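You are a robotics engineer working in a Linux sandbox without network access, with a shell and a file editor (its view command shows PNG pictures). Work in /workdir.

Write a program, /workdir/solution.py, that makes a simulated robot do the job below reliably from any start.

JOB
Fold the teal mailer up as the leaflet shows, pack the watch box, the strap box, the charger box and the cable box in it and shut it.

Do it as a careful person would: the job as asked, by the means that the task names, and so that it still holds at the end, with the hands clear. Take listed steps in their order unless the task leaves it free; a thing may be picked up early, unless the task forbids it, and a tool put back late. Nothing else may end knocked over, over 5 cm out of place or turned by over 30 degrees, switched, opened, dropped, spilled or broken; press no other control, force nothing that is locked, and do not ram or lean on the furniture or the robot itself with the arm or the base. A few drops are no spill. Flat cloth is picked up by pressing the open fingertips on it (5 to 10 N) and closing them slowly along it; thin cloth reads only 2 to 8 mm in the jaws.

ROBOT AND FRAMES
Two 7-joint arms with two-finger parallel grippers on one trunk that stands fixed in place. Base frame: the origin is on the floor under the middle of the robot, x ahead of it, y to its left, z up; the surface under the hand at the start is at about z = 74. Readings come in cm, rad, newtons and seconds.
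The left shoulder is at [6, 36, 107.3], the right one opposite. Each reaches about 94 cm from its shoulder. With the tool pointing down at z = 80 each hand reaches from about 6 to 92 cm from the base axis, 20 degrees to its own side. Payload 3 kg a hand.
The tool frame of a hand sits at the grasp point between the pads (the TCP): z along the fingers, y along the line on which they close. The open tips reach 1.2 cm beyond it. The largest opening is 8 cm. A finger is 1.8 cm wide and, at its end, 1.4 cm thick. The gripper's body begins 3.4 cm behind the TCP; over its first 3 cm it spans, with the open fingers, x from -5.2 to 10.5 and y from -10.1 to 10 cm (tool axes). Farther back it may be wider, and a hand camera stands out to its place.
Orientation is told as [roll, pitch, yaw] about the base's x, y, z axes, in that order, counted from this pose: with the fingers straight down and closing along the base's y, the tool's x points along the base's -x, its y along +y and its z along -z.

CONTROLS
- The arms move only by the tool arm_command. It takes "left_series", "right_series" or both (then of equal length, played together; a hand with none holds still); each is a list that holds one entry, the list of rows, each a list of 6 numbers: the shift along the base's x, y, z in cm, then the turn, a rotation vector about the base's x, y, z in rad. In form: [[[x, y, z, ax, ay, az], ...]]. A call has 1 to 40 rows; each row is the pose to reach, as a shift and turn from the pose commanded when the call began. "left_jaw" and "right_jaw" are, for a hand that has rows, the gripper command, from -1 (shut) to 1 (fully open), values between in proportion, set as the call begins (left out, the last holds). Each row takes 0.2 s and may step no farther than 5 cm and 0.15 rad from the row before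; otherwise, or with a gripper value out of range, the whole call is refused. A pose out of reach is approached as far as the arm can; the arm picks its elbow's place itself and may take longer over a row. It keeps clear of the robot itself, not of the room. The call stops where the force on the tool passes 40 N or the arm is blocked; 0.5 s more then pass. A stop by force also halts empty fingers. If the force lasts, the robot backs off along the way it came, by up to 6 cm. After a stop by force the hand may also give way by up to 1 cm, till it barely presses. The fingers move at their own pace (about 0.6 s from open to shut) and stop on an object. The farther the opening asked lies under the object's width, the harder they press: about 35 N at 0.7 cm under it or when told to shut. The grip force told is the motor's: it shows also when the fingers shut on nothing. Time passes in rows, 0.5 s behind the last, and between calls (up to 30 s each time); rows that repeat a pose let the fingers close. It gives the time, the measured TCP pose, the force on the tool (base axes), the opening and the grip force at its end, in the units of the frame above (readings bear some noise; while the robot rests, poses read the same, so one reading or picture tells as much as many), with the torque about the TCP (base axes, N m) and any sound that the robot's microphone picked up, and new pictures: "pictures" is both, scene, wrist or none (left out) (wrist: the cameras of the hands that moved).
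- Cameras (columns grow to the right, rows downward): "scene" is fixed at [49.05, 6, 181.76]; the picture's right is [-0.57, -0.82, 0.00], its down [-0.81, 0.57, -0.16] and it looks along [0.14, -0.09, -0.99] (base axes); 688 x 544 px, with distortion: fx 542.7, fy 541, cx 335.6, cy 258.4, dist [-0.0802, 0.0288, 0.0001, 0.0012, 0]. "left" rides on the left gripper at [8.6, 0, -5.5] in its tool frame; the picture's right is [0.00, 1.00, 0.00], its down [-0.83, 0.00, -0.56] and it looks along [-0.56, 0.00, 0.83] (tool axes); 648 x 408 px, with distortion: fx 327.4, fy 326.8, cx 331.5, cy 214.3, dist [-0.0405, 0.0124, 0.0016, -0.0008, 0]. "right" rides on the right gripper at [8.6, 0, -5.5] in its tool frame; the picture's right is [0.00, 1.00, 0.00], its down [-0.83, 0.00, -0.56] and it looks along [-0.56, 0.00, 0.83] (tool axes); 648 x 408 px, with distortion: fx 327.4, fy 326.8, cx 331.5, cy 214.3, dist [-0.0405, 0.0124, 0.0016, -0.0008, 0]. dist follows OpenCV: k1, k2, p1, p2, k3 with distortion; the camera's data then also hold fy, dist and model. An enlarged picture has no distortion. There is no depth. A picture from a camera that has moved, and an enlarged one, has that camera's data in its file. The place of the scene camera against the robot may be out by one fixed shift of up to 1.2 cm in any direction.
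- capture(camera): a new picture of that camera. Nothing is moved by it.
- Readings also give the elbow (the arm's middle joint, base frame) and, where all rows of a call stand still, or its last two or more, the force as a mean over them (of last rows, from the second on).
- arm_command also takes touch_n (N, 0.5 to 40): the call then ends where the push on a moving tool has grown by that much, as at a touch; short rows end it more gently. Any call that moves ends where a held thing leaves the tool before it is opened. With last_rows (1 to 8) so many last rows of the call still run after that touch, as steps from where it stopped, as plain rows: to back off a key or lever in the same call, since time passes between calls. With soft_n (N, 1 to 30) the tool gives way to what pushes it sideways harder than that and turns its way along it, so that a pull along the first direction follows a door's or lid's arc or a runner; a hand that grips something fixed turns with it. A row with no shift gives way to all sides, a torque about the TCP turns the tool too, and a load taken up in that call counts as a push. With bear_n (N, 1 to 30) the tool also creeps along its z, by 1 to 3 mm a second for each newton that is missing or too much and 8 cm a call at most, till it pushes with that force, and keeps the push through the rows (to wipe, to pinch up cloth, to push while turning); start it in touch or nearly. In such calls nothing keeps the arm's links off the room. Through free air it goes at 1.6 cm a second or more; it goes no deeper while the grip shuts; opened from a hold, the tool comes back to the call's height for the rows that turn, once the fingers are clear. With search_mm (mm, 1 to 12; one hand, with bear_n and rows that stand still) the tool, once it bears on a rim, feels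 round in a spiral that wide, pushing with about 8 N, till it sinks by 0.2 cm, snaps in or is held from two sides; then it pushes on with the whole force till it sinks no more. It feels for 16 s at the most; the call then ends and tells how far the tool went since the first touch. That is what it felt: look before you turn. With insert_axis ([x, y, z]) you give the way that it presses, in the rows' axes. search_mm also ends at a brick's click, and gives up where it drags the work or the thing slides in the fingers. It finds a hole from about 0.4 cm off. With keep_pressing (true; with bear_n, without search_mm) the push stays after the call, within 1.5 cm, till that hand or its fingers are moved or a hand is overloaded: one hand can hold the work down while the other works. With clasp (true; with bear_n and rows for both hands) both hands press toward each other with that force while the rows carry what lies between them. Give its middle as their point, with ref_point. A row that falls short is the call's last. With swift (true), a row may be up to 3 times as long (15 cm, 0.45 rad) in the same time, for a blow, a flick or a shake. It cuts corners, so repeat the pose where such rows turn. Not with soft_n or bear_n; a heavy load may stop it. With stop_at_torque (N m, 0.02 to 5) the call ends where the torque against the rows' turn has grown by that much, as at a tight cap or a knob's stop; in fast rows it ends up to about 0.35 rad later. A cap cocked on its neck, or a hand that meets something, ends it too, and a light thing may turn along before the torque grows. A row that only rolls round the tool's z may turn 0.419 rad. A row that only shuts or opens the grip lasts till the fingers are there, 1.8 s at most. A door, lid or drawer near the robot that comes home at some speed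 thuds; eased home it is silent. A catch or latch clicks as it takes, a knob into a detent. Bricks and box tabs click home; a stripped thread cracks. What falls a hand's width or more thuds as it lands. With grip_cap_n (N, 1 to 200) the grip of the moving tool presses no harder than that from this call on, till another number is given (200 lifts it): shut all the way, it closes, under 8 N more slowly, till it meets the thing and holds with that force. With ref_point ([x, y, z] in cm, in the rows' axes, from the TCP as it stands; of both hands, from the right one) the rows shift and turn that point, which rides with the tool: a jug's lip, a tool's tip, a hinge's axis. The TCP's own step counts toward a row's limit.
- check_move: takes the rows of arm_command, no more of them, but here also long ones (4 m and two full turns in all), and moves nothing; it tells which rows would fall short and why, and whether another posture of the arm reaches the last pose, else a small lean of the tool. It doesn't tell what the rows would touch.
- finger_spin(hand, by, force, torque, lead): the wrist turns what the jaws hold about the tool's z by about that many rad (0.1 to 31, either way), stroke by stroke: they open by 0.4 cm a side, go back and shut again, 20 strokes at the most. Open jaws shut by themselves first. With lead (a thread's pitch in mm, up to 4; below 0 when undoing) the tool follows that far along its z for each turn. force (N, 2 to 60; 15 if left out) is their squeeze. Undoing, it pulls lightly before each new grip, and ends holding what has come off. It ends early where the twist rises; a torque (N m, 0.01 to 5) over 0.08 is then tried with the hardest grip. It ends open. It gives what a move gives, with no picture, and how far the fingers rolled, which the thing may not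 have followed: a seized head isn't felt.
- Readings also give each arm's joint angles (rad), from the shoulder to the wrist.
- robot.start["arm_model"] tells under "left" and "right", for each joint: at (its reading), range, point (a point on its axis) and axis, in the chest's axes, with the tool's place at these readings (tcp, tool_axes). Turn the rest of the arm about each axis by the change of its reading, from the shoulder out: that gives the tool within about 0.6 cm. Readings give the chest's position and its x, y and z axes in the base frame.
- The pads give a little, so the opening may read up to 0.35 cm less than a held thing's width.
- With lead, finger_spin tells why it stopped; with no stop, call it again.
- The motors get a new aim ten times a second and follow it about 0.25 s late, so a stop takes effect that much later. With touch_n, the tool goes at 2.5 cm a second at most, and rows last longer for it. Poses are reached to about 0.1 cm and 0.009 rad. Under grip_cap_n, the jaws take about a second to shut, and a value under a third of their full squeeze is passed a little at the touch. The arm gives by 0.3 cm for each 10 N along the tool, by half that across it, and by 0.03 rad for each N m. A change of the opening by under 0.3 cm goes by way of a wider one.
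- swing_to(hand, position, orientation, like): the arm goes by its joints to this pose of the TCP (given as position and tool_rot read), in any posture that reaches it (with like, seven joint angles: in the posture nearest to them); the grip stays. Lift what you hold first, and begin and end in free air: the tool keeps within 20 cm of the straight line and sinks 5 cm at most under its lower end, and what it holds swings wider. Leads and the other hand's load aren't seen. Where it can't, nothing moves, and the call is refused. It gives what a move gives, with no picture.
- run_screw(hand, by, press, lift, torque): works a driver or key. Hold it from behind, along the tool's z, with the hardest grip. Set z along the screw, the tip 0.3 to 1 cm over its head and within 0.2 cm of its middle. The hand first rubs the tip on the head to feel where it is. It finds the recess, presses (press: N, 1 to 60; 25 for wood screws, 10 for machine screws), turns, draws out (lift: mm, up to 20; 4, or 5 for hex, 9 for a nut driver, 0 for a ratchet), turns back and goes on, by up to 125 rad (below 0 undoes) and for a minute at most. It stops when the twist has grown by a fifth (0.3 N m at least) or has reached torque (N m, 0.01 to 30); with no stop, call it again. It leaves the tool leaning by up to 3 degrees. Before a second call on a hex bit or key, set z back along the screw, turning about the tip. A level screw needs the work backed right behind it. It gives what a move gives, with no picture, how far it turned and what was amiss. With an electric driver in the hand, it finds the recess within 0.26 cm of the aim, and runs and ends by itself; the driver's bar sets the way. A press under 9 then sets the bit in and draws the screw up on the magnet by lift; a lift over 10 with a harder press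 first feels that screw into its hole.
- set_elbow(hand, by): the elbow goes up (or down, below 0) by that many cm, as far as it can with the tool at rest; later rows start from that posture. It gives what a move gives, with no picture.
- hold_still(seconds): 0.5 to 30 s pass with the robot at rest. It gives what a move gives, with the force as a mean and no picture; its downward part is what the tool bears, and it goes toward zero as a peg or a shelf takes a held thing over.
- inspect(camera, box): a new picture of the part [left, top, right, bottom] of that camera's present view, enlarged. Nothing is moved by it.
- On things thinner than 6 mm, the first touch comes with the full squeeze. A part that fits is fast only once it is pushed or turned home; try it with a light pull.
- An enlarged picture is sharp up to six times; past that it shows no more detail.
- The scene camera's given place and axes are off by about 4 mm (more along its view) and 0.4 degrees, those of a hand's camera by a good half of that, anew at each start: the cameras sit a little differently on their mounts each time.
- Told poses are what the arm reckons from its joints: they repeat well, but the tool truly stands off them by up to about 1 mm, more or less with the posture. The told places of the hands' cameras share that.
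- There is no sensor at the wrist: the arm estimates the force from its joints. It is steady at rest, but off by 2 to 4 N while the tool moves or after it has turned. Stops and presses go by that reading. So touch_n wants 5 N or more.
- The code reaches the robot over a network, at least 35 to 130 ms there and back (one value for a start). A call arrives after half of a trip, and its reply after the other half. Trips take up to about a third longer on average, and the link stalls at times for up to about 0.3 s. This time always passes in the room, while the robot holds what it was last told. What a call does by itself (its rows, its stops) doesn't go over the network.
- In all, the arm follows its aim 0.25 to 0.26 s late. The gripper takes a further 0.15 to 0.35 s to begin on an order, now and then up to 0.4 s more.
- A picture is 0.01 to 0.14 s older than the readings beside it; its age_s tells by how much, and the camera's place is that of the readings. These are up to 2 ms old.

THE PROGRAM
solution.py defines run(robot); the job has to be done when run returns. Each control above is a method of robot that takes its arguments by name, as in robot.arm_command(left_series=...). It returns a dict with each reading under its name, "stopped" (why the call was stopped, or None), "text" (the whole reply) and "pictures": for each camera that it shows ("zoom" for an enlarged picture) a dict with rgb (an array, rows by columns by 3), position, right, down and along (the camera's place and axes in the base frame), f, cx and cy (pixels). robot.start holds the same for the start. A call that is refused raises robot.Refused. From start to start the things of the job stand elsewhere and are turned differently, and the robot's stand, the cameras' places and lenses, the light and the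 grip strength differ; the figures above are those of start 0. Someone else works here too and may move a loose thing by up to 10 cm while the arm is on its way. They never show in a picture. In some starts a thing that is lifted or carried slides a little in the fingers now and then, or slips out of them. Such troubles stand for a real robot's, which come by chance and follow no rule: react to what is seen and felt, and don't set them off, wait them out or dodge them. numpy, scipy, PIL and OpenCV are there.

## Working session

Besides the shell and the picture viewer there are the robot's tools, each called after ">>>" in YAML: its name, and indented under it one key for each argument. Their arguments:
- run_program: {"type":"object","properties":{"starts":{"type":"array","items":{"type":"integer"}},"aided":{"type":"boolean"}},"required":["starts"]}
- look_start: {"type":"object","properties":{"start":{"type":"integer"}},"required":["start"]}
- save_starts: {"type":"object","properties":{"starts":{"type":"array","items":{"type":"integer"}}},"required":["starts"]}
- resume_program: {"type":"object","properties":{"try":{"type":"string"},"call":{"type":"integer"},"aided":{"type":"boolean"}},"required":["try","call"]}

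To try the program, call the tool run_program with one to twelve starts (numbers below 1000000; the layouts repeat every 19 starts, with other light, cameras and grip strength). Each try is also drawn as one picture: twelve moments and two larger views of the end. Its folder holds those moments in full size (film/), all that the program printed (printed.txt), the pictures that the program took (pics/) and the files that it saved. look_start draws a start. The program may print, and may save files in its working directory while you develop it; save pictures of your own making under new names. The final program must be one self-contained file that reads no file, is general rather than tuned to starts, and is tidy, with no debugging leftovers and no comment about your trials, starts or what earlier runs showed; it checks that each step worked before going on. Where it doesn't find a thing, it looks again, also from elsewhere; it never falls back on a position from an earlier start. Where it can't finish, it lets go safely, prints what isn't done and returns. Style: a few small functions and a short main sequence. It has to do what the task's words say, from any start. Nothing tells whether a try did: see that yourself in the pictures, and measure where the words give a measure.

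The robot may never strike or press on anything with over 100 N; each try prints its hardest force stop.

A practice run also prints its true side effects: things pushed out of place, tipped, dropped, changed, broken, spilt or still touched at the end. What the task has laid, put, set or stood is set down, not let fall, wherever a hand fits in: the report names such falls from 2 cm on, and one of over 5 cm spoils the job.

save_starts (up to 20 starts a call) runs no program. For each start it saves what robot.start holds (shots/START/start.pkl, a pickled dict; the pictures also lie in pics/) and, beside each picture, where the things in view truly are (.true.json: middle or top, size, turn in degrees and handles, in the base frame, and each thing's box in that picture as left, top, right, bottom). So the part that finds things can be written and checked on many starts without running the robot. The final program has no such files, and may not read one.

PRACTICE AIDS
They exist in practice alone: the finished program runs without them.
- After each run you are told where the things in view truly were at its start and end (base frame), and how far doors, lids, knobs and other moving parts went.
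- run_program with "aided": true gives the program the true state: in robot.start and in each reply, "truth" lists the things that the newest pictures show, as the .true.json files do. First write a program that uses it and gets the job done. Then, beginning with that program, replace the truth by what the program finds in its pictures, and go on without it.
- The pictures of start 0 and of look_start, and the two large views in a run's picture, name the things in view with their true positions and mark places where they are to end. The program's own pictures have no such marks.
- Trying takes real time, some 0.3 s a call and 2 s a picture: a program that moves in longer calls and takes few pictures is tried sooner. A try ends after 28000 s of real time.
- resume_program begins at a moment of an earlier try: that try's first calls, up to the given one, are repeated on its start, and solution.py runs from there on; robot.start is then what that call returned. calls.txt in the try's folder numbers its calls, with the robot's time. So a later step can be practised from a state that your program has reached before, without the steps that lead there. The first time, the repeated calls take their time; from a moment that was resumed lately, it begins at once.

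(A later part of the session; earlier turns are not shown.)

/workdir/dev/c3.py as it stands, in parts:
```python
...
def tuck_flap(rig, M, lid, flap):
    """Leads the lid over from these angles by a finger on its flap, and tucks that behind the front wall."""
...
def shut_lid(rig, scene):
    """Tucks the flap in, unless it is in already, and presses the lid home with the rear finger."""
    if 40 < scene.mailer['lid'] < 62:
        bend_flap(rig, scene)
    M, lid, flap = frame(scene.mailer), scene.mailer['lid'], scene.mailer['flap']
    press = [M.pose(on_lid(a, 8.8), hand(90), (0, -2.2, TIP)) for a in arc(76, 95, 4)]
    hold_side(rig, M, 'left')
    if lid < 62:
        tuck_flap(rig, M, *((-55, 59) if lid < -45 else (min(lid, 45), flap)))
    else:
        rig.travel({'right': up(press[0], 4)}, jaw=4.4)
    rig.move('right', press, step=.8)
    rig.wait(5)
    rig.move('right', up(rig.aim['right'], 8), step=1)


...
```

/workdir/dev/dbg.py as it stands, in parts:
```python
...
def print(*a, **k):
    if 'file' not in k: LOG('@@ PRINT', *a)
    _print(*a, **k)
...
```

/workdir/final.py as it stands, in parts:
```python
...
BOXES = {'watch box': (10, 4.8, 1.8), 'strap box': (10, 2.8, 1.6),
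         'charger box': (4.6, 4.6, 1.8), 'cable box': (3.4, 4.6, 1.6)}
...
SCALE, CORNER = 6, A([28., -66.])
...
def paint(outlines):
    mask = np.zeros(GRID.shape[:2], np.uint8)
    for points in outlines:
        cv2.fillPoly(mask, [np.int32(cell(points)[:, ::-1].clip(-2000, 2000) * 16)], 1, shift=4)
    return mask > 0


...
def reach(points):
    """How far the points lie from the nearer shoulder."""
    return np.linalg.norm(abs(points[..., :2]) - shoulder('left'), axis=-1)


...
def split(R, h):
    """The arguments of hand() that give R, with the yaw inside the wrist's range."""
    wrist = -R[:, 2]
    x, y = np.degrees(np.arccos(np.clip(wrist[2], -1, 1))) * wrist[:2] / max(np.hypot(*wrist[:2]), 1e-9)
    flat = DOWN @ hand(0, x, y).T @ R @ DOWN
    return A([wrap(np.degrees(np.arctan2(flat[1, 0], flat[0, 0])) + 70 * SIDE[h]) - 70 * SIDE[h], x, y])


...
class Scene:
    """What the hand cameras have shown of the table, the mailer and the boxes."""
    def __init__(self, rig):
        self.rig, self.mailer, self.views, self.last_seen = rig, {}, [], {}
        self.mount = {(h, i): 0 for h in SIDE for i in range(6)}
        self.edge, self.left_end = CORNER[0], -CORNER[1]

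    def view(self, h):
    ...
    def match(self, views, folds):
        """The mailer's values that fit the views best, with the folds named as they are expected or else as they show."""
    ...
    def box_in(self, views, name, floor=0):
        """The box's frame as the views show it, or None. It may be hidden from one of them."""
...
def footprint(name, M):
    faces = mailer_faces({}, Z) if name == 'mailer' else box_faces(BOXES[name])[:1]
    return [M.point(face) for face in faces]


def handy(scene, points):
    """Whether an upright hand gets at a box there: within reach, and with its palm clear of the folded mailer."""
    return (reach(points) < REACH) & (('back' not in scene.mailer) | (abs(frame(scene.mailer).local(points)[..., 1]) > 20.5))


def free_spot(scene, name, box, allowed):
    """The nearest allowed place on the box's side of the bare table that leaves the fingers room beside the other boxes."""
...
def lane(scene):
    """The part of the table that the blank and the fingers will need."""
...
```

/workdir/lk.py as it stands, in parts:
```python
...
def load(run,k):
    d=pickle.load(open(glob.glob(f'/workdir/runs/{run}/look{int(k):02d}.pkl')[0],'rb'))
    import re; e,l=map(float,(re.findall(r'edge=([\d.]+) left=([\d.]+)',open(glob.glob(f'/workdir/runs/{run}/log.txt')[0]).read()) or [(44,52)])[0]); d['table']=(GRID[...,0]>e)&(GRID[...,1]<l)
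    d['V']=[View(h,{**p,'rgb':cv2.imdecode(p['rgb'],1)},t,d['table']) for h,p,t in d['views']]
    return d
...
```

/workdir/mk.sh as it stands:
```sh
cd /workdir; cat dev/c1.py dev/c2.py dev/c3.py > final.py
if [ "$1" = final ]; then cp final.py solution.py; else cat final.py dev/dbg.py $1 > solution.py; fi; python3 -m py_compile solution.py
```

```bash
cd /workdir && python3 - <<'EOF'
def sub(f,a,b,n=1):
    s=open(f).read(); assert s.count(a)==n,(f,a,s.count(a)); open(f,'w').write(s.replace(a,b))
sub('dev/c3.py','''    if lid < 62:
        tuck_flap(rig, M, *((-55, 59) if lid < -45 else (min(lid, 45), flap)))
''','''    if lid < -45:
        lid, flap = scene.lid_rest, 59
        scene.lid_rest -= 4  # should the finger pass over the flap, it begins lower next time
    if lid < 62:
        tuck_flap(rig, M, min(lid, 45), flap)
''')
sub('dev/c2.py','''        self.edge, self.left_end = CORNER[0], -CORNER[1]
''','''        self.edge, self.left_end, self.lid_rest = CORNER[0], -CORNER[1], -55
''')
EOF
sh mk.sh final; cat lk.py | head -30; diff dev/good_067.py final.py | head -330 | grep -A28 'def parking_spot'
```

```text
import sys,pickle,glob; sys.path.insert(0,'/workdir')
from final import *
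def load(run,k):
    d=pickle.load(open(glob.glob(f'/workdir/runs/{run}/look{int(k):02d}.pkl')[0],'rb'))
    import re; e,l=map(float,(re.findall(r'edge=([\d.]+) left=([\d.]+)',open(glob.glob(f'/workdir/runs/{run}/log.txt')[0]).read()) or [(44,52)])[0]); d['table']=(GRID[...,0]>e)&(GRID[...,1]<l)
    d['V']=[View(h,{**p,'rgb':cv2.imdecode(p['rgb'],1)},t,d['table']) for h,p,t in d['views']]
    return d
def draw(v,name,values,box=None,zoom=1,masks=True):
    col,row,_=v.pixels(GRID); im=cv2.remap(v.picture['rgb'][:,:,::-1].copy(),col,row,cv2.INTER_LINEAR); im[~v.seen]//=3
    th,rest=v.sort(name)
    im=cv2.resize(im,None,fx=zoom,fy=zoom,interpolation=cv2.INTER_LINEAR)
    if masks:
        for m,c in ((th,(0,255,255)),(v.seen&~th&~rest,(255,0,255))):
            cs,_=cv2.findContours(cv2.resize(np.uint8(m),None,fx=zoom,fy=zoom,interpolation=cv2.INTER_NEAREST),cv2.RETR_LIST,cv2.CHAIN_APPROX_NONE); cv2.drawContours(im,cs,-1,c,1)
    if values:
        for f in outlines(v,name,values): cv2.polylines(im,[np.int32((cell(f)[:,::-1]+.5)*zoom*16-8)],True,(0,0,255),1,cv2.LINE_AA,4)
    if box:
        a,b=np.int32(cell(A([box[0],box[2]]))*zoom),np.int32(cell(A([box[1],box[3]]))*zoom); im=im[max(a[0],0):b[0],max(a[1],0):b[1]]
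    return np.ascontiguousarray(im[::-1,::-1])
def grid(ims,cols):
    ims=ims+[ims[0]*0]*(-len(ims)%cols); cv2.imwrite('/workdir/view/a.png',np.vstack([np.hstack(ims[i:i+cols]) for i in range(0,len(ims),cols)]))
def pic(run,n,edge=44,left=52):
    """View from a saved picture, e.g. pic('068_start316','388_right')"""
    import json
    f=f'/workdir/runs/{run}/pics/{n}'; j=json.load(open(f+'.json')); j['rgb']=cv2.imread(f+'.png')[:,:,::-1].copy()
    ax=A([j['right'],j['down'],j['along']]).T; T=A([[0,1,0],[-.83,0,-.56],[-.56,0,.83]]).T; R=ax@np.linalg.inv(T)
    return View(n.split('_')[1],j,A(j['position'])+R@(A([.9,0,TIP])-[8.6,0,-5.5]),(GRID[...,0]>edge)&(GRID[...,1]<left))
< def parking_spot(boxes, name, free):
<     """The nearest place for the box, on its side of the table, that is free and leaves the fingers room beside the other boxes."""
<     others = morph(paint([footprint(n, box)[0] for n, box in boxes.items() if n != name]), cv2.MORPH_DILATE, 6)
<     room, here = np.ones(np.int32((A(BOXES[name][:2]) + 1.5) * SCALE)), boxes[name].origin
<     spots = GRID[(cv2.erode(np.uint8(free & ~others), room) > 0) & (GRID[..., 1] * here[1] > 0)]
<     if not len(spots):
<         raise Trouble(f'there is no room to put the {name} aside')
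<     return spots[np.argmin(np.linalg.norm(spots - here, axis=1))]
< 
< 
< def park(rig, scene, name, x, y):
---
> def park(rig, scene, name, spot):
605,607c654,656
<     spot = box_grip(scene, name, Frame(x, y, 0), h)
<     carry(rig, h, name, rig.route(h, up(spot, 3), 5.5))
<     set_down(rig, h, name, up(spot, .1))
---
>     grip = box_grip(name, Frame(*spot[:2], 0), h)
>     carry(rig, h, name, rig.route(h, up(grip, 3), 5.5))
>     set_down(rig, h, name, up(grip, .1))
622c671
<     way = rig.route(h, M.pose([-2.5, 22 * s, 6.5], R), 5.5 if abs(M.local(lifted[0])[1]) > 15 else 10)
---
>     way = rig.route(h, M.pose([-2.5, 22 * s, 6.5], R), 5.5)
633a683,704
> def floor_of(name):
>     """The height at which the box lies in the mailer."""
>     return CARD + BOXES['watch box'][2] * (name == 'strap box')
```

```bash
cd /workdir && cat > /tmp/pk.py <<'EOF'
import sys; sys.path.insert(0,'/workdir'); sys.path.insert(0,'/workdir/dev')
from lk import *
import re, good_067 as G
from multiprocessing import Pool
def t(d):
    run=d.split('/')[-1]; log=open(d+'/log.txt').read()
    m=re.findall(r'edge=([\d.]+) left=([\d.]+)',log)
    if not m or not glob.glob(d+'/look01.pkl'): return ''
    L=load(run,1); S=Scene(None); S.edge,S.left_end=map(float,m[0]); S.views=L['V']
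    S.mailer,_=S.match(S.views,{})
    way=lane(S); boxes={n:S.box_in(S.views,n) for n in BOXES}
    out=run+' '
    if any(b is None for b in boxes.values()): out+='MISSING '+str([n for n in boxes if boxes[n] is None]); return out
    for n in BOXES:
        c=L['truth'].get(n.split()[0])
        if c is not None and np.hypot(*(boxes[n].origin[:2]-c[:2]))>1.5: out+=f' WRONG {n} '
        if not handy(S,boxes[n].origin): out+=f' UNHANDY {n} {reach(boxes[n].origin):.1f}'
        if (paint(footprint(n,boxes[n]))&way).sum()>2*SCALE**2:
            try: p=free_spot(S,n,boxes[n],~way); out+=f' | {n[:3]} {boxes[n].origin[:2].round(0)}->{p[:2].round(0)} r{reach(p):.0f}'
            except Trouble as e: out+=f' | {n} NO ROOM'
    return out
if __name__=='__main__':
    with Pool(2) as p: print('\n'.join(x for x in p.map(t,sorted(glob.glob('/workdir/runs/06[15]_*')+glob.glob('/workdir/runs/059_*'))) if x))
EOF
timeout 500 python3 /tmp/pk.py; grep -n -B3 -A14 'def bring_to_edge' dev/good_067.py | sed -n '4,18p'; grep -A6 'def bare_table' dev/good_067.py; python3 -m pyflakes final.py 2>&1 | head
```

```text
059_start0  | cab [ 55. -30.]->[ 57. -33.] r51
059_start1  | wat [53. 26.]->[53. 28.] r48 | cha [ 64. -40.]->[ 64. -42.] r58 | cab [ 50. -33.]->[ 47. -36.] r41
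059_start11  | wat [49. 22.]->[51. 28.] r45 | str [78. 16.]->[78. 23.] r73
059_start2  | cab [ 68. -18.]->[ 68. -28.] r62
059_start4  | wat [62. 29.]->[62. 32.] r56 | str [75. 29.]->[76. 30.] r71 | cha [ 52. -26.]->[ 52. -34.] r46
059_start5  | wat [63. 30.]->[63. 33.] r57 | str [75. 29.]->[77. 32.] r71 | cha [ 74. -24.]->[ 76. -26.] r70
059_start7  | cab [ 61. -29.]->[ 63. -32.] r57
059_start9  | cha [ 83. -21.]->[ 81. -32.] r75
061_start196 
061_start198  | cha [ 58. -28.]->[ 61. -31.] r55 | cab [ 75. -18.]->[ 77. -24.] r72
061_start199  | cha [ 83. -21.]->[ 81. -32.] r75
061_start200  | cha [ 50. -27.]->[ 50. -34.] r45
061_start201  | wat [49. 22.]->[50. 28.] r45 | str [77. 16.]->[77. 23.] r72
061_start202  | cha [ 79. -22.]->[ 79. -24.] r74
061_start203 
061_start204  | cha [ 57. -24.]->[ 61. -31.] r55
061_start205  | cha [ 67. -17.]->[ 67. -28.] r62 | cab [ 80. -12.]->[ 80. -24.] r75
061_start206  | wat [60. 28.]->[62. 28.] r57
061_start207  | wat [61. 36.]->[61. 44.] r56 | cha [61. -8.]->[ 65. -28.] r60 | cab [ 80. -11.]->[ 80. -24.] r75
061_start208  | cab [ 75. -21.]->[ 77. -24.] r72
065_start209  | cab [ 55. -30.]->[ 57. -33.] r51
065_start210  | wat [53. 26.]->[53. 28.] r48 | cha [ 64. -39.]->[ 64. -42.] r59 | cab [ 51. -33.]->[ 47. -36.] r41
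065_start211  | cab [ 68. -18.]->[ 68. -28.] r62
065_start212  | wat [60. 26.]->[58. 28.] r53
065_start213  | wat [62. 29.]->[62. 32.] r56 | str [75. 29.]->[76. 30.] r71 | cha [ 52. -26.]->[ 52. -34.] r46
065_start214  | wat [63. 30.]->[63. 33.] r57 | str [75. 29.]->[77. 31.] r71
065_start216  | cab [ 61. -29.]->[ 62. -32.] r56
065_start217  | cha [ 58. -28.]->[ 61. -31.] r55 | cab [ 75. -17.]->[ 77. -24.] r72
065_start218  | cha [ 84. -21.]->[ 81. -32.] r75
065_start219  | cha [ 51. -27.]->[ 51. -34.] r45
065_start222 
065_start223  | cha [ 56. -24.]->[ 61. -31.] r55
722:def bring_to_edge(rig, scene):
723-    """Clears the way and slides the blank until its front wall hangs over the table's edge."""
724-    for _ in range(16):
725-        way, boxes = lane(scene), {name: scene.find_box(name) for name in BOXES}
726-        blocking = [name for name in BOXES if (paint(footprint(name, boxes[name])) & way).sum() > 2 * SCALE ** 2]
727-        if blocking:
728-            name = blocking[0]
729-            bare = scene.bare_table() | morph(paint(footprint(name, boxes[name])), cv2.MORPH_DILATE, 4)
730-            attempt(rig, park, rig, scene, name, *parking_spot(boxes, name, bare & ~way)[:2])
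731-        elif at_edge(scene, frame(scene.mailer)):
732-            return
733-        else:
734-            attempt(rig, drag, rig, scene)
735-        scene.find_mailer()
736-    raise Trouble('the blank did not come to the edge of the table')
    def bare_table(self):
        wood = [v.seen & (abs(v.red) < .14) & (abs(v.blue) < .2) & (v.light > -.7) for v in self.views]
        return morph(wood[0] | wood[1], cv2.MORPH_CLOSE, 1) & self.table(1) & (GRID[..., 0] < self.edge + 40)

    def match(self, views, folds):
        """The mailer's values that fit the views best, with the folds named as they are expected or else as they show."""
        free, fits = {'x': 3, 'y': 3, 'yaw': 8, **dict.fromkeys(folds, 10)}, []
python3.13: No module named pyflakes
```

```bash
cd /workdir && python3 - <<'EOF'
import ast,builtins,re,symtable
src=open('solution.py').read(); t=ast.parse(src)
top={n.name for n in t.body if isinstance(n,(ast.FunctionDef,ast.ClassDef))}
for n in t.body:
    if isinstance(n,ast.Assign): top|={x.id for tg in n.targets for x in ast.walk(tg) if isinstance(x,ast.Name)}
    if isinstance(n,(ast.Import,ast.ImportFrom)): top|={(a.asname or a.name) for a in n.names}
def walk(s):
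    for y in s.get_symbols():
        if y.is_global() and y.is_referenced() and y.get_name() not in top and not hasattr(builtins,y.get_name()): print('undefined',y.get_name(),s.get_name())
        if s.get_type()=='function' and y.is_local() and not y.is_referenced() and not y.get_name().startswith(('_','.')) and not any(y.get_name() in [z.get_name() for z in c.get_symbols()] for c in s.get_children()): print('unused local',y.get_name(),s.get_name())
    for c in s.get_children(): walk(c)
walk(symtable.symtable(src,'s','exec'))
for n in list(top)+[f.name for c in t.body if isinstance(c,ast.ClassDef) for f in c.body if isinstance(f,ast.FunctionDef)]:
    if len(re.findall(r'\b'+n+r'\b',src))<2: print('unused',n)
print(len(src.split('\n')),'lines; longest',max(map(len,src.split('\n'))))
EOF
cmp final.py solution.py && cp final.py dev/good_076.py; grep -n 'open(\|pickle\|DBG\|truth' solution.py
```

```text
unused local s across
unused local foot box_faces
unused local least patches
unused local most patches
unused local labels patches
unused local stats patches
unused local values shadow
unused local name agreement
unused local values agreement
unused local steps misses
unused local place lambda
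unused local top travel
unused local x survey
unused local y survey
unused local M side_views
unused local M footprint
unused local gap lowest_corner
unused local scene make_room
unused local M tracks
unused local goal tracks
unused local spot tracks
unused local middle next_stroke
unused local turns drag
unused local low contact
unused local high contact
unused local grip raise_side
unused local M raise_rolled_side
unused local m lambda
unused local m lambda
unused local m lambda
unused local m lambda
unused run
1201 lines; longest 146
```

>>> run_program:
  starts: [319,320,321,322,323,324,325,326,327,328,329,330]

```text
start 319: the program ran to its end; ended at 1074 s after 427 calls; force stops 1, the hardest at 40 N; side effects: none; picture: runs/076_start319/film.png
truly, at the start (base frame, cm): teal mailer middle [60.6, 10.7, 74.1], turned -86.0 degrees; watch box middle [53.8, 40.2, 74.9], turned -164.0 degrees; teal mailer inside top [61.0, 10.7, 74.3], turned -86.0 degrees; strap box middle [72.4, 37.3, 74.8], turned -116.0 degrees; charger box middle [67.3, -16.9, 74.9], turned 96.0 degrees; cable box middle [79.6, -12.3, 74.8], turned 35.0 degrees; teal mailer right inner wall middle [61.7, -8.0, 74.1], turned to 0.0 degrees (shut 90.0, open 0.0); teal mailer right wall top middle [61.5, -4.8, 74.1], turned to 0.0 degrees (shut 90.0, open 0.0); teal mailer right outer wall middle [61.3, -1.6, 74.1], turned to -0.0 degrees (shut 90.0, open 0.0); teal mailer right front ear middle [52.9, -1.3, 74.1], turned to -0.0 degrees (shut 90.0, open 0.0); teal mailer right back ear middle [69.7, -0.3, 74.1], turned to 0.0 degrees (shut 90.0, open 0.0); teal mailer left front ear middle [51.4, 21.6, 74.1], turned to -0.0 degrees (shut 90.0, open 0.0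); teal mailer front wall middle [52.1, 10.1, 74.1], turned to 0.0 degrees (shut 90.0, open 0.0); teal mailer left inner wall middle [59.4, 29.3, 74.1], turned to 0.0 degrees (shut 90.0, open 0.0); teal mailer right lid wing middle [78.2, 1.4, 74.1], turned to 0.0 degrees (shut 90.0, open 0.0); teal mailer left wall top middle [59.6, 26.1, 74.1], turned to 0.0 degrees (shut 90.0, open 0.0)
truly, at the end (base frame, cm): 
truly, parts that move: teal mailer right inner wall turns from 90 (shut) to 0 (open) degrees: 0 at the start, 0 to 109.5 on the way, 90.8 at the end; teal mailer right wall top turns from 90 (shut) to 0 (open) degrees: 0 at the start, -0.1 to 91.7 on the way, 88.5 at the end; teal mailer right outer wall turns from 90 (shut) to 0 (open) degrees: -0 at the start, -0 to 90.4 on the way, 89.5 at the end; teal mailer right front ear turns from 90 (shut) to 0 (open) degrees: -0 at the start, -6 to 145.6 on the way, 89.5 at the end; teal mailer right back ear turns from 90 (shut) to 0 (open) degrees: 0 at the start, -22.4 to 123.1 on the way, 89.5 at the end; teal mailer left front ear turns from 90 (shut) to 0 (open) degrees: -0 at the start, -6 to 147.2 on the way, 89.5 at the end; teal mailer front wall turns from 90 (shut) to 0 (open) degrees: 0 at the start, -0.2 to 137.7 on the way, 89 at the end; teal mailer left inner wall turns from 90 (shut) to 0 (open) degrees: 0 at the start, 0 to 110.8 on the way, 85.4 at the end
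pack: the cable box was not gripped
pack: the cable box had to be slid to a better place first

start 320: the program ran to its end; ended at 881 s after 365 calls; force stops 0; side effects: none; picture: runs/076_start320/film.png
truly, at the start (base frame, cm): teal mailer middle [60.6, -7.8, 74.1], turned -107.0 degrees; watch box middle [60.3, 27.5, 74.9], turned -46.0 degrees; teal mailer inside top [61.0, -8.0, 74.3], turned -107.0 degrees; strap box middle [51.9, 32.4, 74.8], turned 93.0 degrees; charger box middle [52.5, -34.4, 74.9], turned -54.0 degrees; cable box middle [64.5, -34.2, 74.8], turned 19.0 degrees; teal mailer right inner wall middle [55.1, -25.7, 74.1], turned to 0.0 degrees (shut 90.0, open 0.0); teal mailer right wall top middle [56.0, -22.6, 74.1], turned to 0.0 degrees (shut 90.0, open 0.0); teal mailer right outer wall middle [57.0, -19.5, 74.1], turned to -0.0 degrees (shut 90.0, open 0.0); teal mailer right back ear middle [65.3, -21.3, 74.1], turned to 0.0 degrees (shut 90.0, open 0.0); teal mailer right front ear middle [49.2, -16.3, 74.1], turned to -0.0 degrees (shut 90.0, open 0.0); teal mailer right lid wing middle [73.8, -22.7, 74.1], turned to 0.0 degrees (shut 90.0, open 0.0); teal mailer left inner wall middle [66.1, 10.0, 74.1], turned to 0.0 degrees (shut 90.0, open 0.0); teal mailer left front ear middle [56.0, 5.6, 74.1], turned to -0.0 degrees (shut 90.0, open 0.0); teal mailer left wall top middle [65.2, 6.9, 74.1], turned to 0.0 degrees (shut 90.0, open 0.0); yellow lead middle [77.7, -48.2, 74.2]
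truly, at the end (base frame, cm): 
truly, parts that move: teal mailer right inner wall turns from 90 (shut) to 0 (open) degrees: 0 at the start, 0 to 109.1 on the way, 90.5 at the end; teal mailer right wall top turns from 90 (shut) to 0 (open) degrees: 0 at the start, -0.1 to 92.4 on the way, 88.8 at the end; teal mailer right outer wall turns from 90 (shut) to 0 (open) degrees: -0 at the start, -0 to 90.5 on the way, 89.5 at the end; teal mailer right back ear turns from 90 (shut) to 0 (open) degrees: 0 at the start, -22.6 to 123.9 on the way, 89.5 at the end; teal mailer right front ear turns from 90 (shut) to 0 (open) degrees: -0 at the start, -6.2 to 145.6 on the way, 89.5 at the end; teal mailer right lid wing turns from 90 (shut) to 0 (open) degrees: 0 at the start, 0 to 166 on the way, 93.8 at the end; teal mailer left inner wall turns from 90 (shut) to 0 (open) degrees: 0 at the start, 0 to 109.2 on the way, 91.6 at the end; teal mailer left front ear turns from 90 (shut) to 0 (open) degrees: -0 at the start, -6.2 to 148.5 on the way, 89.5 at the end

start 321: the program ran to its end; ended at 1022 s after 421 calls; force stops 0; side effects: none; picture: runs/076_start321/film.png
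truly, at the start (base frame, cm): teal mailer middle [72.0, 16.3, 74.1], turned 94.0 degrees; watch box middle [61.5, 36.1, 74.9], turned -91.0 degrees; teal mailer inside top [71.6, 16.2, 74.3], turned 94.0 degrees; strap box middle [50.3, 44.1, 74.8], turned -104.0 degrees; charger box middle [61.1, -7.8, 74.9], turned -109.0 degrees; cable box middle [80.1, -11.4, 74.8], turned 123.0 degrees; teal mailer right lid wing middle [54.2, 25.3, 74.1], turned to 0.0 degrees (shut 90.0, open 0.0); teal mailer right back ear middle [62.7, 27.1, 74.1], turned to 0.0 degrees (shut 90.0, open 0.0); teal mailer tuck flap middle [47.1, 14.4, 74.1], turned to -0.0 degrees (shut 90.0, open 0.0); teal mailer lid middle [55.1, 15.0, 74.1], turned to -0.0 degrees (shut 90.0, open 0.0); teal mailer right inner wall middle [70.5, 34.9, 74.1], turned to 0.0 degrees (shut 90.0, open 0.0); teal mailer right wall top middle [70.8, 31.7, 74.1], turned to 0.0 degrees (shut 90.0, open 0.0); teal mailer right outer wall middle [71.0, 28.5, 74.1], turned to -0.0 degrees (shut 90.0, open 0.0); teal mailer back wall middle [63.4, 15.6, 74.1], turned to -0.0 degrees (shut 90.0, open 0.0); teal mailer left lid wing middle [55.8, 4.7, 74.1], turned to 0.0 degrees (shut 90.0, open 0.0); teal mailer right front ear middle [79.5, 28.4, 74.1], turned to -0.0 degrees (shut 90.0, open 0.0)
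truly, at the end (base frame, cm): 
truly, parts that move: teal mailer right lid wing turns from 90 (shut) to 0 (open) degrees: 0 at the start, 0 to 165.9 on the way, 93.6 at the end; teal mailer right back ear turns from 90 (shut) to 0 (open) degrees: 0 at the start, -21.5 to 124.5 on the way, 89.5 at the end; teal mailer tuck flap turns from 90 (shut) to 0 (open) degrees: -0 at the start, -0 to 127.2 on the way, 88.5 at the end; teal mailer lid turns from 90 (shut) to 0 (open) degrees: -0 at the start, -97.9 to 91.1 on the way, 91.1 at the end; teal mailer right inner wall turns from 90 (shut) to 0 (open) degrees: 0 at the start, 0 to 110.2 on the way, 90.4 at the end; teal mailer right wall top turns from 90 (shut) to 0 (open) degrees: 0 at the start, -0.1 to 91.3 on the way, 88.8 at the end; teal mailer right outer wall turns from 90 (shut) to 0 (open) degrees: -0 at the start, -0 to 90.5 on the way, 89.5 at the end; teal mailer back wall turns from 90 (shut) to 0 (open) degrees: -0 at the start, -0 to 145.7 on the way, 91.3 at the end

start 322: the program ran to its end; ended at 870 s after 363 calls; force stops 0; side effects: none; picture: runs/076_start322/film.png
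truly, at the start (base frame, cm): teal mailer middle [60.6, 2.0, 74.1], turned -95.0 degrees; watch box middle [56.3, 32.6, 74.9], turned -164.0 degrees; teal mailer inside top [61.0, 2.0, 74.3], turned -95.0 degrees; strap box middle [71.3, 32.8, 74.8], turned 56.0 degrees; charger box middle [60.3, -32.6, 74.9], turned 13.0 degrees; cable box middle [75.2, -21.1, 74.8], turned -90.0 degrees; teal mailer left inner wall middle [62.1, 20.6, 74.1], turned to 0.0 degrees (shut 90.0, open 0.0); teal mailer right inner wall middle [59.1, -16.6, 74.1], turned to 0.0 degrees (shut 90.0, open 0.0); teal mailer left wall top middle [61.9, 17.4, 74.1], turned to 0.0 degrees (shut 90.0, open 0.0); teal mailer right wall top middle [59.4, -13.5, 74.1], turned to 0.0 degrees (shut 90.0, open 0.0); teal mailer right outer wall middle [59.7, -10.2, 74.1], turned to -0.0 degrees (shut 90.0, open 0.0); teal mailer left outer wall middle [61.6, 14.2, 74.1], turned to -0.0 degrees (shut 90.0, open 0.0); teal mailer left front ear middle [53.1, 14.1, 74.1], turned to -0.0 degrees (shut 90.0, open 0.0); teal mailer right back ear middle [68.1, -10.1, 74.1], turned to 0.0 degrees (shut 90.0, open 0.0); teal mailer right front ear middle [51.3, -8.8, 74.1], turned to -0.0 degrees (shut 90.0, open 0.0); teal mailer left back ear middle [69.9, 12.8, 74.1], turned to 0.0 degrees (shut 90.0, open 0.0)
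truly, at the end (base frame, cm): 
truly, parts that move: teal mailer left inner wall turns from 90 (shut) to 0 (open) degrees: 0 at the start, 0 to 110.5 on the way, 91.5 at the end; teal mailer right inner wall turns from 90 (shut) to 0 (open) degrees: 0 at the start, 0 to 108.4 on the way, 89.7 at the end; teal mailer left wall top turns from 90 (shut) to 0 (open) degrees: 0 at the start, -0.5 to 88.6 on the way, 87.8 at the end; teal mailer right wall top turns from 90 (shut) to 0 (open) degrees: 0 at the start, -0.1 to 91.9 on the way, 89.6 at the end; teal mailer right outer wall turns from 90 (shut) to 0 (open) degrees: -0 at the start, -0 to 90.5 on the way, 89.5 at the end; teal mailer left outer wall turns from 90 (shut) to 0 (open) degrees: -0 at the start, -0.6 to 90.5 on the way, 89.5 at the end; teal mailer left front ear turns from 90 (shut) to 0 (open) degrees: -0 at the start, -9.6 to 147.6 on the way, 89.5 at the end; teal mailer right back ear turns from 90 (shut) to 0 (open) degrees: 0 at the start, -21.7 to 125.6 on the way, 89.5 at the end

start 323: the program ran to its end; ended at 876 s after 364 calls; force stops 0; side effects: none; picture: runs/076_start323/film.png
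truly, at the start (base frame, cm): teal mailer middle [60.5, 3.0, 74.1], turned -90.0 degrees; watch box middle [68.0, 39.3, 74.9], turned 104.0 degrees; teal mailer inside top [60.9, 3.0, 74.3], turned -90.0 degrees; strap box middle [69.9, 27.1, 74.8], turned 104.0 degrees; charger box middle [76.2, -34.9, 74.9], turned -120.0 degrees; cable box middle [55.4, -30.4, 74.8], turned 123.0 degrees; teal mailer right inner wall middle [60.5, -15.6, 74.1], turned to 0.0 degrees (shut 90.0, open 0.0); teal mailer right wall top middle [60.5, -12.5, 74.1], turned to 0.0 degrees (shut 90.0, open 0.0); teal mailer right outer wall middle [60.5, -9.2, 74.1], turned to -0.0 degrees (shut 90.0, open 0.0); teal mailer right front ear middle [52.1, -8.5, 74.1], turned to -0.0 degrees (shut 90.0, open 0.0); teal mailer right back ear middle [68.9, -8.5, 74.1], turned to 0.0 degrees (shut 90.0, open 0.0); teal mailer left inner wall middle [60.5, 21.7, 74.1], turned to 0.0 degrees (shut 90.0, open 0.0); teal mailer left wall top middle [60.5, 18.5, 74.1], turned to 0.0 degrees (shut 90.0, open 0.0); teal mailer front wall middle [52.0, 3.0, 74.1], turned to 0.0 degrees (shut 90.0, open 0.0); teal mailer left outer wall middle [60.5, 15.3, 74.1], turned to -0.0 degrees (shut 90.0, open 0.0); teal mailer right lid wing middle [77.5, -7.3, 74.1], turned to 0.0 degrees (shut 90.0, open 0.0)
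truly, at the end (base frame, cm): teal mailer middle [58.8, 0.1, 74.1], turned -89.0 degrees
truly, parts that move: teal mailer right inner wall turns from 90 (shut) to 0 (open) degrees: 0 at the start, 0 to 109.6 on the way, 90.5 at the end; teal mailer right wall top turns from 90 (shut) to 0 (open) degrees: 0 at the start, -0.1 to 92.7 on the way, 88.7 at the end; teal mailer right outer wall turns from 90 (shut) to 0 (open) degrees: -0 at the start, -0 to 90.5 on the way, 89.5 at the end; teal mailer right front ear turns from 90 (shut) to 0 (open) degrees: -0 at the start, -5.9 to 146.9 on the way, 89.5 at the end; teal mailer right back ear turns from 90 (shut) to 0 (open) degrees: 0 at the start, -21.5 to 124.4 on the way, 89.5 at the end; teal mailer left inner wall turns from 90 (shut) to 0 (open) degrees: 0 at the start, 0 to 110.4 on the way, 91.5 at the end; teal mailer left wall top turns from 90 (shut) to 0 (open) degrees: 0 at the start, -0.5 to 89 on the way, 87.8 at the end; teal mailer front wall turns from 90 (shut) to 0 (open) degrees: 0 at the start, -0.1 to 137.6 on the way, 90.1 at the end

start 324: the program ran to its end; ended at 1020 s after 418 calls; force stops 0; side effects: none; picture: runs/076_start324/film.png
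truly, at the start (base frame, cm): teal mailer middle [75.4, -15.6, 74.1], turned 114.0 degrees; watch box middle [53.4, 26.1, 74.9], turned 36.0 degrees; teal mailer inside top [75.1, -15.8, 74.3], turned 114.0 degrees; strap box middle [79.3, 29.6, 74.8], turned -173.0 degrees; charger box middle [64.2, -39.6, 74.9], turned -154.0 degrees; cable box middle [50.4, -33.1, 74.8], turned -70.0 degrees; teal mailer tuck flap middle [52.7, -25.9, 74.1], turned to -0.0 degrees (shut 90.0, open 0.0); teal mailer lid middle [60.0, -22.6, 74.1], turned to -0.0 degrees (shut 90.0, open 0.0); teal mailer right lid wing middle [55.6, -13.2, 74.1], turned to 0.0 degrees (shut 90.0, open 0.0); teal mailer left lid wing middle [64.1, -32.1, 74.1], turned to 0.0 degrees (shut 90.0, open 0.0); teal mailer back wall middle [67.6, -19.2, 74.1], turned to -0.0 degrees (shut 90.0, open 0.0); teal mailer right back ear middle [63.0, -8.6, 74.1], turned to 0.0 degrees (shut 90.0, open 0.0); teal mailer right inner wall middle [67.7, 1.4, 74.1], turned to 0.0 degrees (shut 90.0, open 0.0); teal mailer left back ear middle [72.5, -29.6, 74.1], turned to 0.0 degrees (shut 90.0, open 0.0); teal mailer right wall top middle [69.0, -1.5, 74.1], turned to 0.0 degrees (shut 90.0, open 0.0); teal mailer right outer wall middle [70.4, -4.5, 74.1], turned to -0.0 degrees (shut 90.0, open 0.0)
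truly, at the end (base frame, cm): teal mailer middle [58.4, -0.1, 74.1], turned -90.0 degrees
truly, parts that move: teal mailer tuck flap turns from 90 (shut) to 0 (open) degrees: -0 at the start, -0 to 108 on the way, 83.7 at the end; teal mailer lid turns from 90 (shut) to 0 (open) degrees: -0 at the start, -96.9 to 95.4 on the way, 95.3 at the end; teal mailer right lid wing turns from 90 (shut) to 0 (open) degrees: 0 at the start, 0 to 165 on the way, 93.4 at the end; teal mailer left lid wing turns from 90 (shut) to 0 (open) degrees: 0 at the start, 0 to 167.4 on the way, 98.6 at the end; teal mailer back wall turns from 90 (shut) to 0 (open) degrees: -0 at the start, -0 to 146.4 on the way, 87 at the end; teal mailer right back ear turns from 90 (shut) to 0 (open) degrees: 0 at the start, -23.5 to 124.5 on the way, 89.5 at the end; teal mailer right inner wall turns from 90 (shut) to 0 (open) degrees: 0 at the start, 0 to 109.5 on the way, 89.8 at the end; teal mailer left back ear turns from 90 (shut) to 0 (open) degrees: 0 at the start, -23.5 to 124.2 on the way, 89.5 at the end

start 325: the program ran to its end; ended at 979 s after 402 calls; force stops 0; side effects: none; picture: runs/076_start325/film.png
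truly, at the start (base frame, cm): teal mailer middle [67.7, 0.0, 74.1], turned 30.0 degrees; watch box middle [70.4, 37.8, 74.9], turned 101.0 degrees; teal mailer inside top [67.5, 0.3, 74.3], turned 30.0 degrees; strap box middle [50.2, 34.4, 74.8], turned -108.0 degrees; charger box middle [80.3, -34.1, 74.9], turned 20.0 degrees; cable box middle [67.7, -18.0, 74.8], turned -72.0 degrees; teal mailer tuck flap middle [55.1, 21.6, 74.1], turned to -0.0 degrees (shut 90.0, open 0.0); teal mailer right lid wing middle [68.0, 19.9, 74.1], turned to 0.0 degrees (shut 90.0, open 0.0); teal mailer lid middle [59.1, 14.6, 74.1], turned to -0.0 degrees (shut 90.0, open 0.0); teal mailer left inner wall middle [51.5, -9.4, 74.1], turned to 0.0 degrees (shut 90.0, open 0.0); teal mailer left wall top middle [54.3, -7.8, 74.1], turned to 0.0 degrees (shut 90.0, open 0.0); teal mailer left front ear middle [62.0, -13.1, 74.1], turned to -0.0 degrees (shut 90.0, open 0.0); teal mailer left outer wall middle [57.1, -6.2, 74.1], turned to -0.0 degrees (shut 90.0, open 0.0); teal mailer right back ear middle [73.3, 13.0, 74.1], turned to 0.0 degrees (shut 90.0, open 0.0); teal mailer left lid wing middle [50.2, 9.5, 74.1], turned to 0.0 degrees (shut 90.0, open 0.0); teal mailer back wall middle [63.4, 7.4, 74.1], turned to -0.0 degrees (shut 90.0, open 0.0)
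truly, at the end (base frame, cm): teal mailer middle [58.2, 0.0, 74.1], turned -90.0 degrees
truly, parts that move: teal mailer tuck flap turns from 90 (shut) to 0 (open) degrees: -0 at the start, -0 to 108.3 on the way, 88.4 at the end; teal mailer right lid wing turns from 90 (shut) to 0 (open) degrees: 0 at the start, 0 to 167.6 on the way, 93.5 at the end; teal mailer lid turns from 90 (shut) to 0 (open) degrees: -0 at the start, -97 to 91.2 on the way, 91.2 at the end; teal mailer left inner wall turns from 90 (shut) to 0 (open) degrees: 0 at the start, 0 to 109.3 on the way, 91 at the end; teal mailer left wall top turns from 90 (shut) to 0 (open) degrees: 0 at the start, -0.5 to 88.9 on the way, 88.3 at the end; teal mailer left front ear turns from 90 (shut) to 0 (open) degrees: -0 at the start, -6.3 to 146.8 on the way, 89.5 at the end; teal mailer left outer wall turns from 90 (shut) to 0 (open) degrees: -0 at the start, -1.3 to 90.5 on the way, 89.5 at the end; teal mailer right back ear turns from 90 (shut) to 0 (open) degrees: 0 at the start, -22.1 to 124.3 on the way, 89.5 at the end
park: the cable box was not gripped
pack: the watch box slipped

start 326: the program ran to its end; ended at 977 s after 398 calls; force stops 0; side effects: none; picture: runs/076_start326/film.png
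truly, at the start (base frame, cm): teal mailer middle [74.1, -6.5, 74.1], turned 100.0 degrees; watch box middle [60.7, 25.6, 74.9], turned 70.0 degrees; teal mailer inside top [73.7, -6.6, 74.3], turned 100.0 degrees; strap box middle [70.0, 31.3, 74.8], turned -112.0 degrees; charger box middle [75.8, -33.7, 74.9], turned 24.0 degrees; cable box middle [84.1, -39.2, 74.8], turned 142.0 degrees; teal mailer right inner wall middle [71.0, 11.9, 74.1], turned to 0.0 degrees (shut 90.0, open 0.0); teal mailer right wall top middle [71.6, 8.8, 74.1], turned to 0.0 degrees (shut 90.0, open 0.0); teal mailer right back ear middle [63.9, 3.4, 74.1], turned to 0.0 degrees (shut 90.0, open 0.0); teal mailer right outer wall middle [72.1, 5.6, 74.1], turned to -0.0 degrees (shut 90.0, open 0.0); teal mailer right lid wing middle [55.6, 0.8, 74.1], turned to 0.0 degrees (shut 90.0, open 0.0); teal mailer right front ear middle [80.5, 6.2, 74.1], turned to -0.0 degrees (shut 90.0, open 0.0); teal mailer back wall middle [65.7, -7.9, 74.1], turned to -0.0 degrees (shut 90.0, open 0.0); teal mailer lid middle [57.4, -9.3, 74.1], turned to -0.0 degrees (shut 90.0, open 0.0); teal mailer front wall middle [82.5, -5.1, 74.1], turned to 0.0 degrees (shut 90.0, open 0.0); teal mailer tuck flap middle [49.5, -10.7, 74.1], turned to -0.0 degrees (shut 90.0, open 0.0)
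truly, at the end (base frame, cm): teal mailer right wall top middle [56.2, -9.4, 80.0], turned to 89.6 degrees (shut 90.0, open 0.0)
truly, parts that move: teal mailer right inner wall turns from 90 (shut) to 0 (open) degrees: 0 at the start, 0 to 109.8 on the way, 89.7 at the end; teal mailer right wall top turns from 90 (shut) to 0 (open) degrees: 0 at the start, -0.1 to 91.4 on the way, 89.6 at the end; teal mailer right back ear turns from 90 (shut) to 0 (open) degrees: 0 at the start, -21.7 to 125.3 on the way, 89.5 at the end; teal mailer right outer wall turns from 90 (shut) to 0 (open) degrees: -0 at the start, -0.1 to 90.5 on the way, 89.5 at the end; teal mailer right lid wing turns from 90 (shut) to 0 (open) degrees: 0 at the start, 0 to 165.5 on the way, 93.9 at the end; teal mailer right front ear turns from 90 (shut) to 0 (open) degrees: -0 at the start, -7.7 to 144.9 on the way, 89.5 at the end; teal mailer back wall turns from 90 (shut) to 0 (open) degrees: -0 at the start, -0.1 to 145.7 on the way, 90.4 at the end; teal mailer lid turns from 90 (shut) to 0 (open) degrees: -0 at the start, -97.2 to 92.5 on the way, 92 at the end
park: a move was stopped (stopped in row 3 (left hand): the force on the tool changed by as much as was asked; the commanded pose now lies on the row's line, as far along as the tool got)

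start 327: the program ran to its end; ended at 1041 s after 434 calls; force stops 0; side effects: none; picture: runs/076_start327/film.png
truly, at the start (base frame, cm): teal mailer middle [72.3, 1.0, 74.1], turned 67.0 degrees; watch box middle [61.9, 28.8, 74.9], turned 24.0 degrees; teal mailer inside top [72.0, 1.1, 74.3], turned 67.0 degrees; strap box middle [74.7, 29.5, 74.8], turned 74.0 degrees; charger box middle [51.6, -25.5, 74.9], turned -61.0 degrees; cable box middle [67.2, -30.9, 74.8], turned 176.0 degrees; teal mailer left inner wall middle [65.2, -16.3, 74.1], turned to 0.0 degrees (shut 90.0, open 0.0); teal mailer left wall top middle [66.4, -13.3, 74.1], turned to 0.0 degrees (shut 90.0, open 0.0); teal mailer left outer wall middle [67.6, -10.3, 74.1], turned to -0.0 degrees (shut 90.0, open 0.0); teal mailer left back ear middle [60.2, -6.4, 74.1], turned to 0.0 degrees (shut 90.0, open 0.0); teal mailer left front ear middle [75.7, -12.9, 74.1], turned to -0.0 degrees (shut 90.0, open 0.0); teal mailer left lid wing middle [52.7, -2.0, 74.1], turned to 0.0 degrees (shut 90.0, open 0.0); teal mailer right lid wing middle [60.6, 17.0, 74.1], turned to 0.0 degrees (shut 90.0, open 0.0); teal mailer back wall middle [64.4, 4.3, 74.1], turned to -0.0 degrees (shut 90.0, open 0.0); teal mailer tuck flap middle [49.3, 10.6, 74.1], turned to -0.0 degrees (shut 90.0, open 0.0); teal mailer right back ear middle [69.0, 14.8, 74.1], turned to 0.0 degrees (shut 90.0, open 0.0)
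truly, at the end (base frame, cm): teal mailer middle [58.5, 0.0, 74.1], turned -89.0 degrees
truly, parts that move: teal mailer left inner wall turns from 90 (shut) to 0 (open) degrees: 0 at the start, 0 to 110.7 on the way, 91.3 at the end; teal mailer left wall top turns from 90 (shut) to 0 (open) degrees: 0 at the start, -0.4 to 88.8 on the way, 88 at the end; teal mailer left outer wall turns from 90 (shut) to 0 (open) degrees: -0 at the start, -0.8 to 90.5 on the way, 89.5 at the end; teal mailer left back ear turns from 90 (shut) to 0 (open) degrees: 0 at the start, -23 to 125.4 on the way, 89.5 at the end; teal mailer left front ear turns from 90 (shut) to 0 (open) degrees: -0 at the start, -5 to 147.4 on the way, 89.5 at the end; teal mailer left lid wing turns from 90 (shut) to 0 (open) degrees: 0 at the start, 0 to 165.9 on the way, 97.7 at the end; teal mailer right lid wing turns from 90 (shut) to 0 (open) degrees: 0 at the start, 0 to 164.9 on the way, 93.4 at the end; teal mailer back wall turns from 90 (shut) to 0 (open) degrees: -0 at the start, -0 to 146.2 on the way, 91.3 at the end
park: the watch box was not gripped
park: the watch box was not gripped
pack: the charger box was not gripped
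pack: the cable box slipped

start 328: the program ran to its end; ended at 1028 s after 417 calls; force stops 0; side effects: none; picture: runs/076_start328/film.png
truly, at the start (base frame, cm): teal mailer middle [66.8, 10.4, 74.1], turned 179.0 degrees; watch box middle [63.0, 30.3, 74.9], turned 7.0 degrees; teal mailer inside top [66.8, 10.0, 74.3], turned 179.0 degrees; strap box middle [75.4, 29.3, 74.8], turned -129.0 degrees; charger box middle [74.2, -23.8, 74.9], turned -136.0 degrees; cable box middle [64.0, -34.7, 74.8], turned -154.0 degrees; teal mailer right front ear middle [55.5, 19.0, 74.1], turned to -0.0 degrees (shut 90.0, open 0.0); teal mailer front wall middle [67.0, 18.9, 74.1], turned to 0.0 degrees (shut 90.0, open 0.0); teal mailer tuck flap middle [66.5, -14.5, 74.1], turned to -0.0 degrees (shut 90.0, open 0.0); teal mailer right lid wing middle [56.3, -6.5, 74.1], turned to 0.0 degrees (shut 90.0, open 0.0); teal mailer right outer wall middle [54.6, 10.6, 74.1], turned to -0.0 degrees (shut 90.0, open 0.0); teal mailer right wall top middle [51.4, 10.7, 74.1], turned to 0.0 degrees (shut 90.0, open 0.0); teal mailer lid middle [66.6, -6.5, 74.1], turned to -0.0 degrees (shut 90.0, open 0.0); teal mailer right inner wall middle [48.2, 10.7, 74.1], turned to 0.0 degrees (shut 90.0, open 0.0); teal mailer left front ear middle [78.5, 18.7, 74.1], turned to -0.0 degrees (shut 90.0, open 0.0); teal mailer right back ear middle [55.2, 2.2, 74.1], turned to 0.0 degrees (shut 90.0, open 0.0)
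truly, at the end (base frame, cm): 
truly, parts that move: teal mailer right front ear turns from 90 (shut) to 0 (open) degrees: -0 at the start, -7.6 to 146.2 on the way, 89.5 at the end; teal mailer front wall turns from 90 (shut) to 0 (open) degrees: 0 at the start, -0.1 to 138.5 on the way, 89 at the end; teal mailer tuck flap turns from 90 (shut) to 0 (open) degrees: -0 at the start, -0 to 111.8 on the way, 88.5 at the end; teal mailer right lid wing turns from 90 (shut) to 0 (open) degrees: 0 at the start, 0 to 165.2 on the way, 92.1 at the end; teal mailer right outer wall turns from 90 (shut) to 0 (open) degrees: -0 at the start, -0 to 90.5 on the way, 89.5 at the end; teal mailer right wall top turns from 90 (shut) to 0 (open) degrees: 0 at the start, -0.1 to 91.6 on the way, 88.3 at the end; teal mailer lid turns from 90 (shut) to 0 (open) degrees: -0 at the start, -97.5 to 91.1 on the way, 91.1 at the end; teal mailer right inner wall turns from 90 (shut) to 0 (open) degrees: 0 at the start, 0 to 109.9 on the way, 91 at the end

start 329: the program ran to its end; ended at 871 s after 365 calls; force stops 0; side effects: none; picture: runs/076_start329/film.png
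truly, at the start (base frame, cm): teal mailer middle [60.0, -4.8, 74.1], turned -81.0 degrees; watch box middle [57.2, 33.5, 74.9], turned 44.0 degrees; teal mailer inside top [60.4, -4.8, 74.3], turned -81.0 degrees; strap box middle [66.6, 28.2, 74.8], turned 101.0 degrees; charger box middle [79.8, -29.8, 74.9], turned 109.0 degrees; cable box middle [71.8, -34.7, 74.8], turned -90.0 degrees; teal mailer left inner wall middle [57.0, 13.6, 74.1], turned to 0.0 degrees (shut 90.0, open 0.0); teal mailer right front ear middle [53.5, -17.5, 74.1], turned to -0.0 degrees (shut 90.0, open 0.0); teal mailer right inner wall middle [63.0, -23.2, 74.1], turned to 0.0 degrees (shut 90.0, open 0.0); teal mailer right wall top middle [62.5, -20.1, 74.1], turned to 0.0 degrees (shut 90.0, open 0.0); teal mailer left wall top middle [57.5, 10.5, 74.1], turned to 0.0 degrees (shut 90.0, open 0.0); teal mailer right outer wall middle [61.9, -16.9, 74.1], turned to -0.0 degrees (shut 90.0, open 0.0); teal mailer left back ear middle [66.5, 7.9, 74.1], turned to 0.0 degrees (shut 90.0, open 0.0); teal mailer left outer wall middle [58.0, 7.3, 74.1], turned to -0.0 degrees (shut 90.0, open 0.0); teal mailer left lid wing middle [75.2, 8.1, 74.1], turned to 0.0 degrees (shut 90.0, open 0.0); teal mailer front wall middle [51.6, -6.2, 74.1], turned to 0.0 degrees (shut 90.0, open 0.0)
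truly, at the end (base frame, cm): teal mailer middle [58.3, 0.0, 74.1], turned -91.0 degrees
truly, parts that move: teal mailer left inner wall turns from 90 (shut) to 0 (open) degrees: 0 at the start, 0 to 109.8 on the way, 91.4 at the end; teal mailer right front ear turns from 90 (shut) to 0 (open) degrees: -0 at the start, -9.3 to 147.8 on the way, 89.5 at the end; teal mailer right inner wall turns from 90 (shut) to 0 (open) degrees: 0 at the start, 0 to 108.6 on the way, 91.4 at the end; teal mailer right wall top turns from 90 (shut) to 0 (open) degrees: 0 at the start, -0.2 to 91.7 on the way, 87.9 at the end; teal mailer left wall top turns from 90 (shut) to 0 (open) degrees: 0 at the start, -0.5 to 88.7 on the way, 87.9 at the end; teal mailer right outer wall turns from 90 (shut) to 0 (open) degrees: -0 at the start, -0 to 90.5 on the way, 89.5 at the end; teal mailer left back ear turns from 90 (shut) to 0 (open) degrees: 0 at the start, -21.3 to 124.3 on the way, 89.5 at the end; teal mailer left outer wall turns from 90 (shut) to 0 (open) degrees: -0 at the start, -0.7 to 90.5 on the way, 89.5 at the end
pack: the charger box slipped

start 330: the program ran to its end; ended at 880 s after 358 calls; force stops 0; side effects: none; picture: runs/076_start330/film.png
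truly, at the start (base frame, cm): teal mailer middle [60.5, -2.0, 74.1], turned -90.0 degrees; watch box middle [71.3, 37.6, 74.9], turned -13.0 degrees; teal mailer inside top [60.9, -2.0, 74.3], turned -90.0 degrees; strap box middle [61.7, 29.5, 74.8], turned -75.0 degrees; charger box middle [54.2, -35.3, 74.9], turned 171.0 degrees; cable box middle [61.4, -28.6, 74.8], turned 145.0 degrees; teal mailer right inner wall middle [60.5, -20.6, 74.1], turned to 0.0 degrees (shut 90.0, open 0.0); teal mailer right wall top middle [60.5, -17.5, 74.1], turned to 0.0 degrees (shut 90.0, open 0.0); teal mailer right outer wall middle [60.5, -14.2, 74.1], turned to -0.0 degrees (shut 90.0, open 0.0); teal mailer right back ear middle [68.9, -13.5, 74.1], turned to 0.0 degrees (shut 90.0, open 0.0); teal mailer right front ear middle [52.1, -13.5, 74.1], turned to -0.0 degrees (shut 90.0, open 0.0); teal mailer left inner wall middle [60.5, 16.7, 74.1], turned to 0.0 degrees (shut 90.0, open 0.0); teal mailer left wall top middle [60.5, 13.5, 74.1], turned to 0.0 degrees (shut 90.0, open 0.0); teal mailer left outer wall middle [60.5, 10.3, 74.1], turned to -0.0 degrees (shut 90.0, open 0.0); teal mailer right lid wing middle [77.5, -12.3, 74.1], turned to 0.0 degrees (shut 90.0, open 0.0); teal mailer back wall middle [69.1, -2.0, 74.1], turned to -0.0 degrees (shut 90.0, open 0.0)
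truly, at the end (base frame, cm): teal mailer middle [58.6, 0.1, 74.1], turned -91.0 degrees
truly, parts that move: teal mailer right inner wall turns from 90 (shut) to 0 (open) degrees: 0 at the start, 0 to 109.6 on the way, 89.8 at the end; teal mailer right wall top turns from 90 (shut) to 0 (open) degrees: 0 at the start, -0.1 to 92 on the way, 89.5 at the end; teal mailer right outer wall turns from 90 (shut) to 0 (open) degrees: -0 at the start, -0 to 90.5 on the way, 89.5 at the end; teal mailer right back ear turns from 90 (shut) to 0 (open) degrees: 0 at the start, -20.5 to 125.2 on the way, 89.5 at the end; teal mailer right front ear turns from 90 (shut) to 0 (open) degrees: -0 at the start, -6.3 to 144 on the way, 89.5 at the end; teal mailer left inner wall turns from 90 (shut) to 0 (open) degrees: 0 at the start, 0 to 109.7 on the way, 88.7 at the end; teal mailer left wall top turns from 90 (shut) to 0 (open) degrees: 0 at the start, -0.4 to 90.7 on the way, 90.6 at the end; teal mailer left outer wall turns from 90 (shut) to 0 (open) degrees: -0 at the start, -0.9 to 90.5 on the way, 89.5 at the end
park: the cable box was not gripped
```

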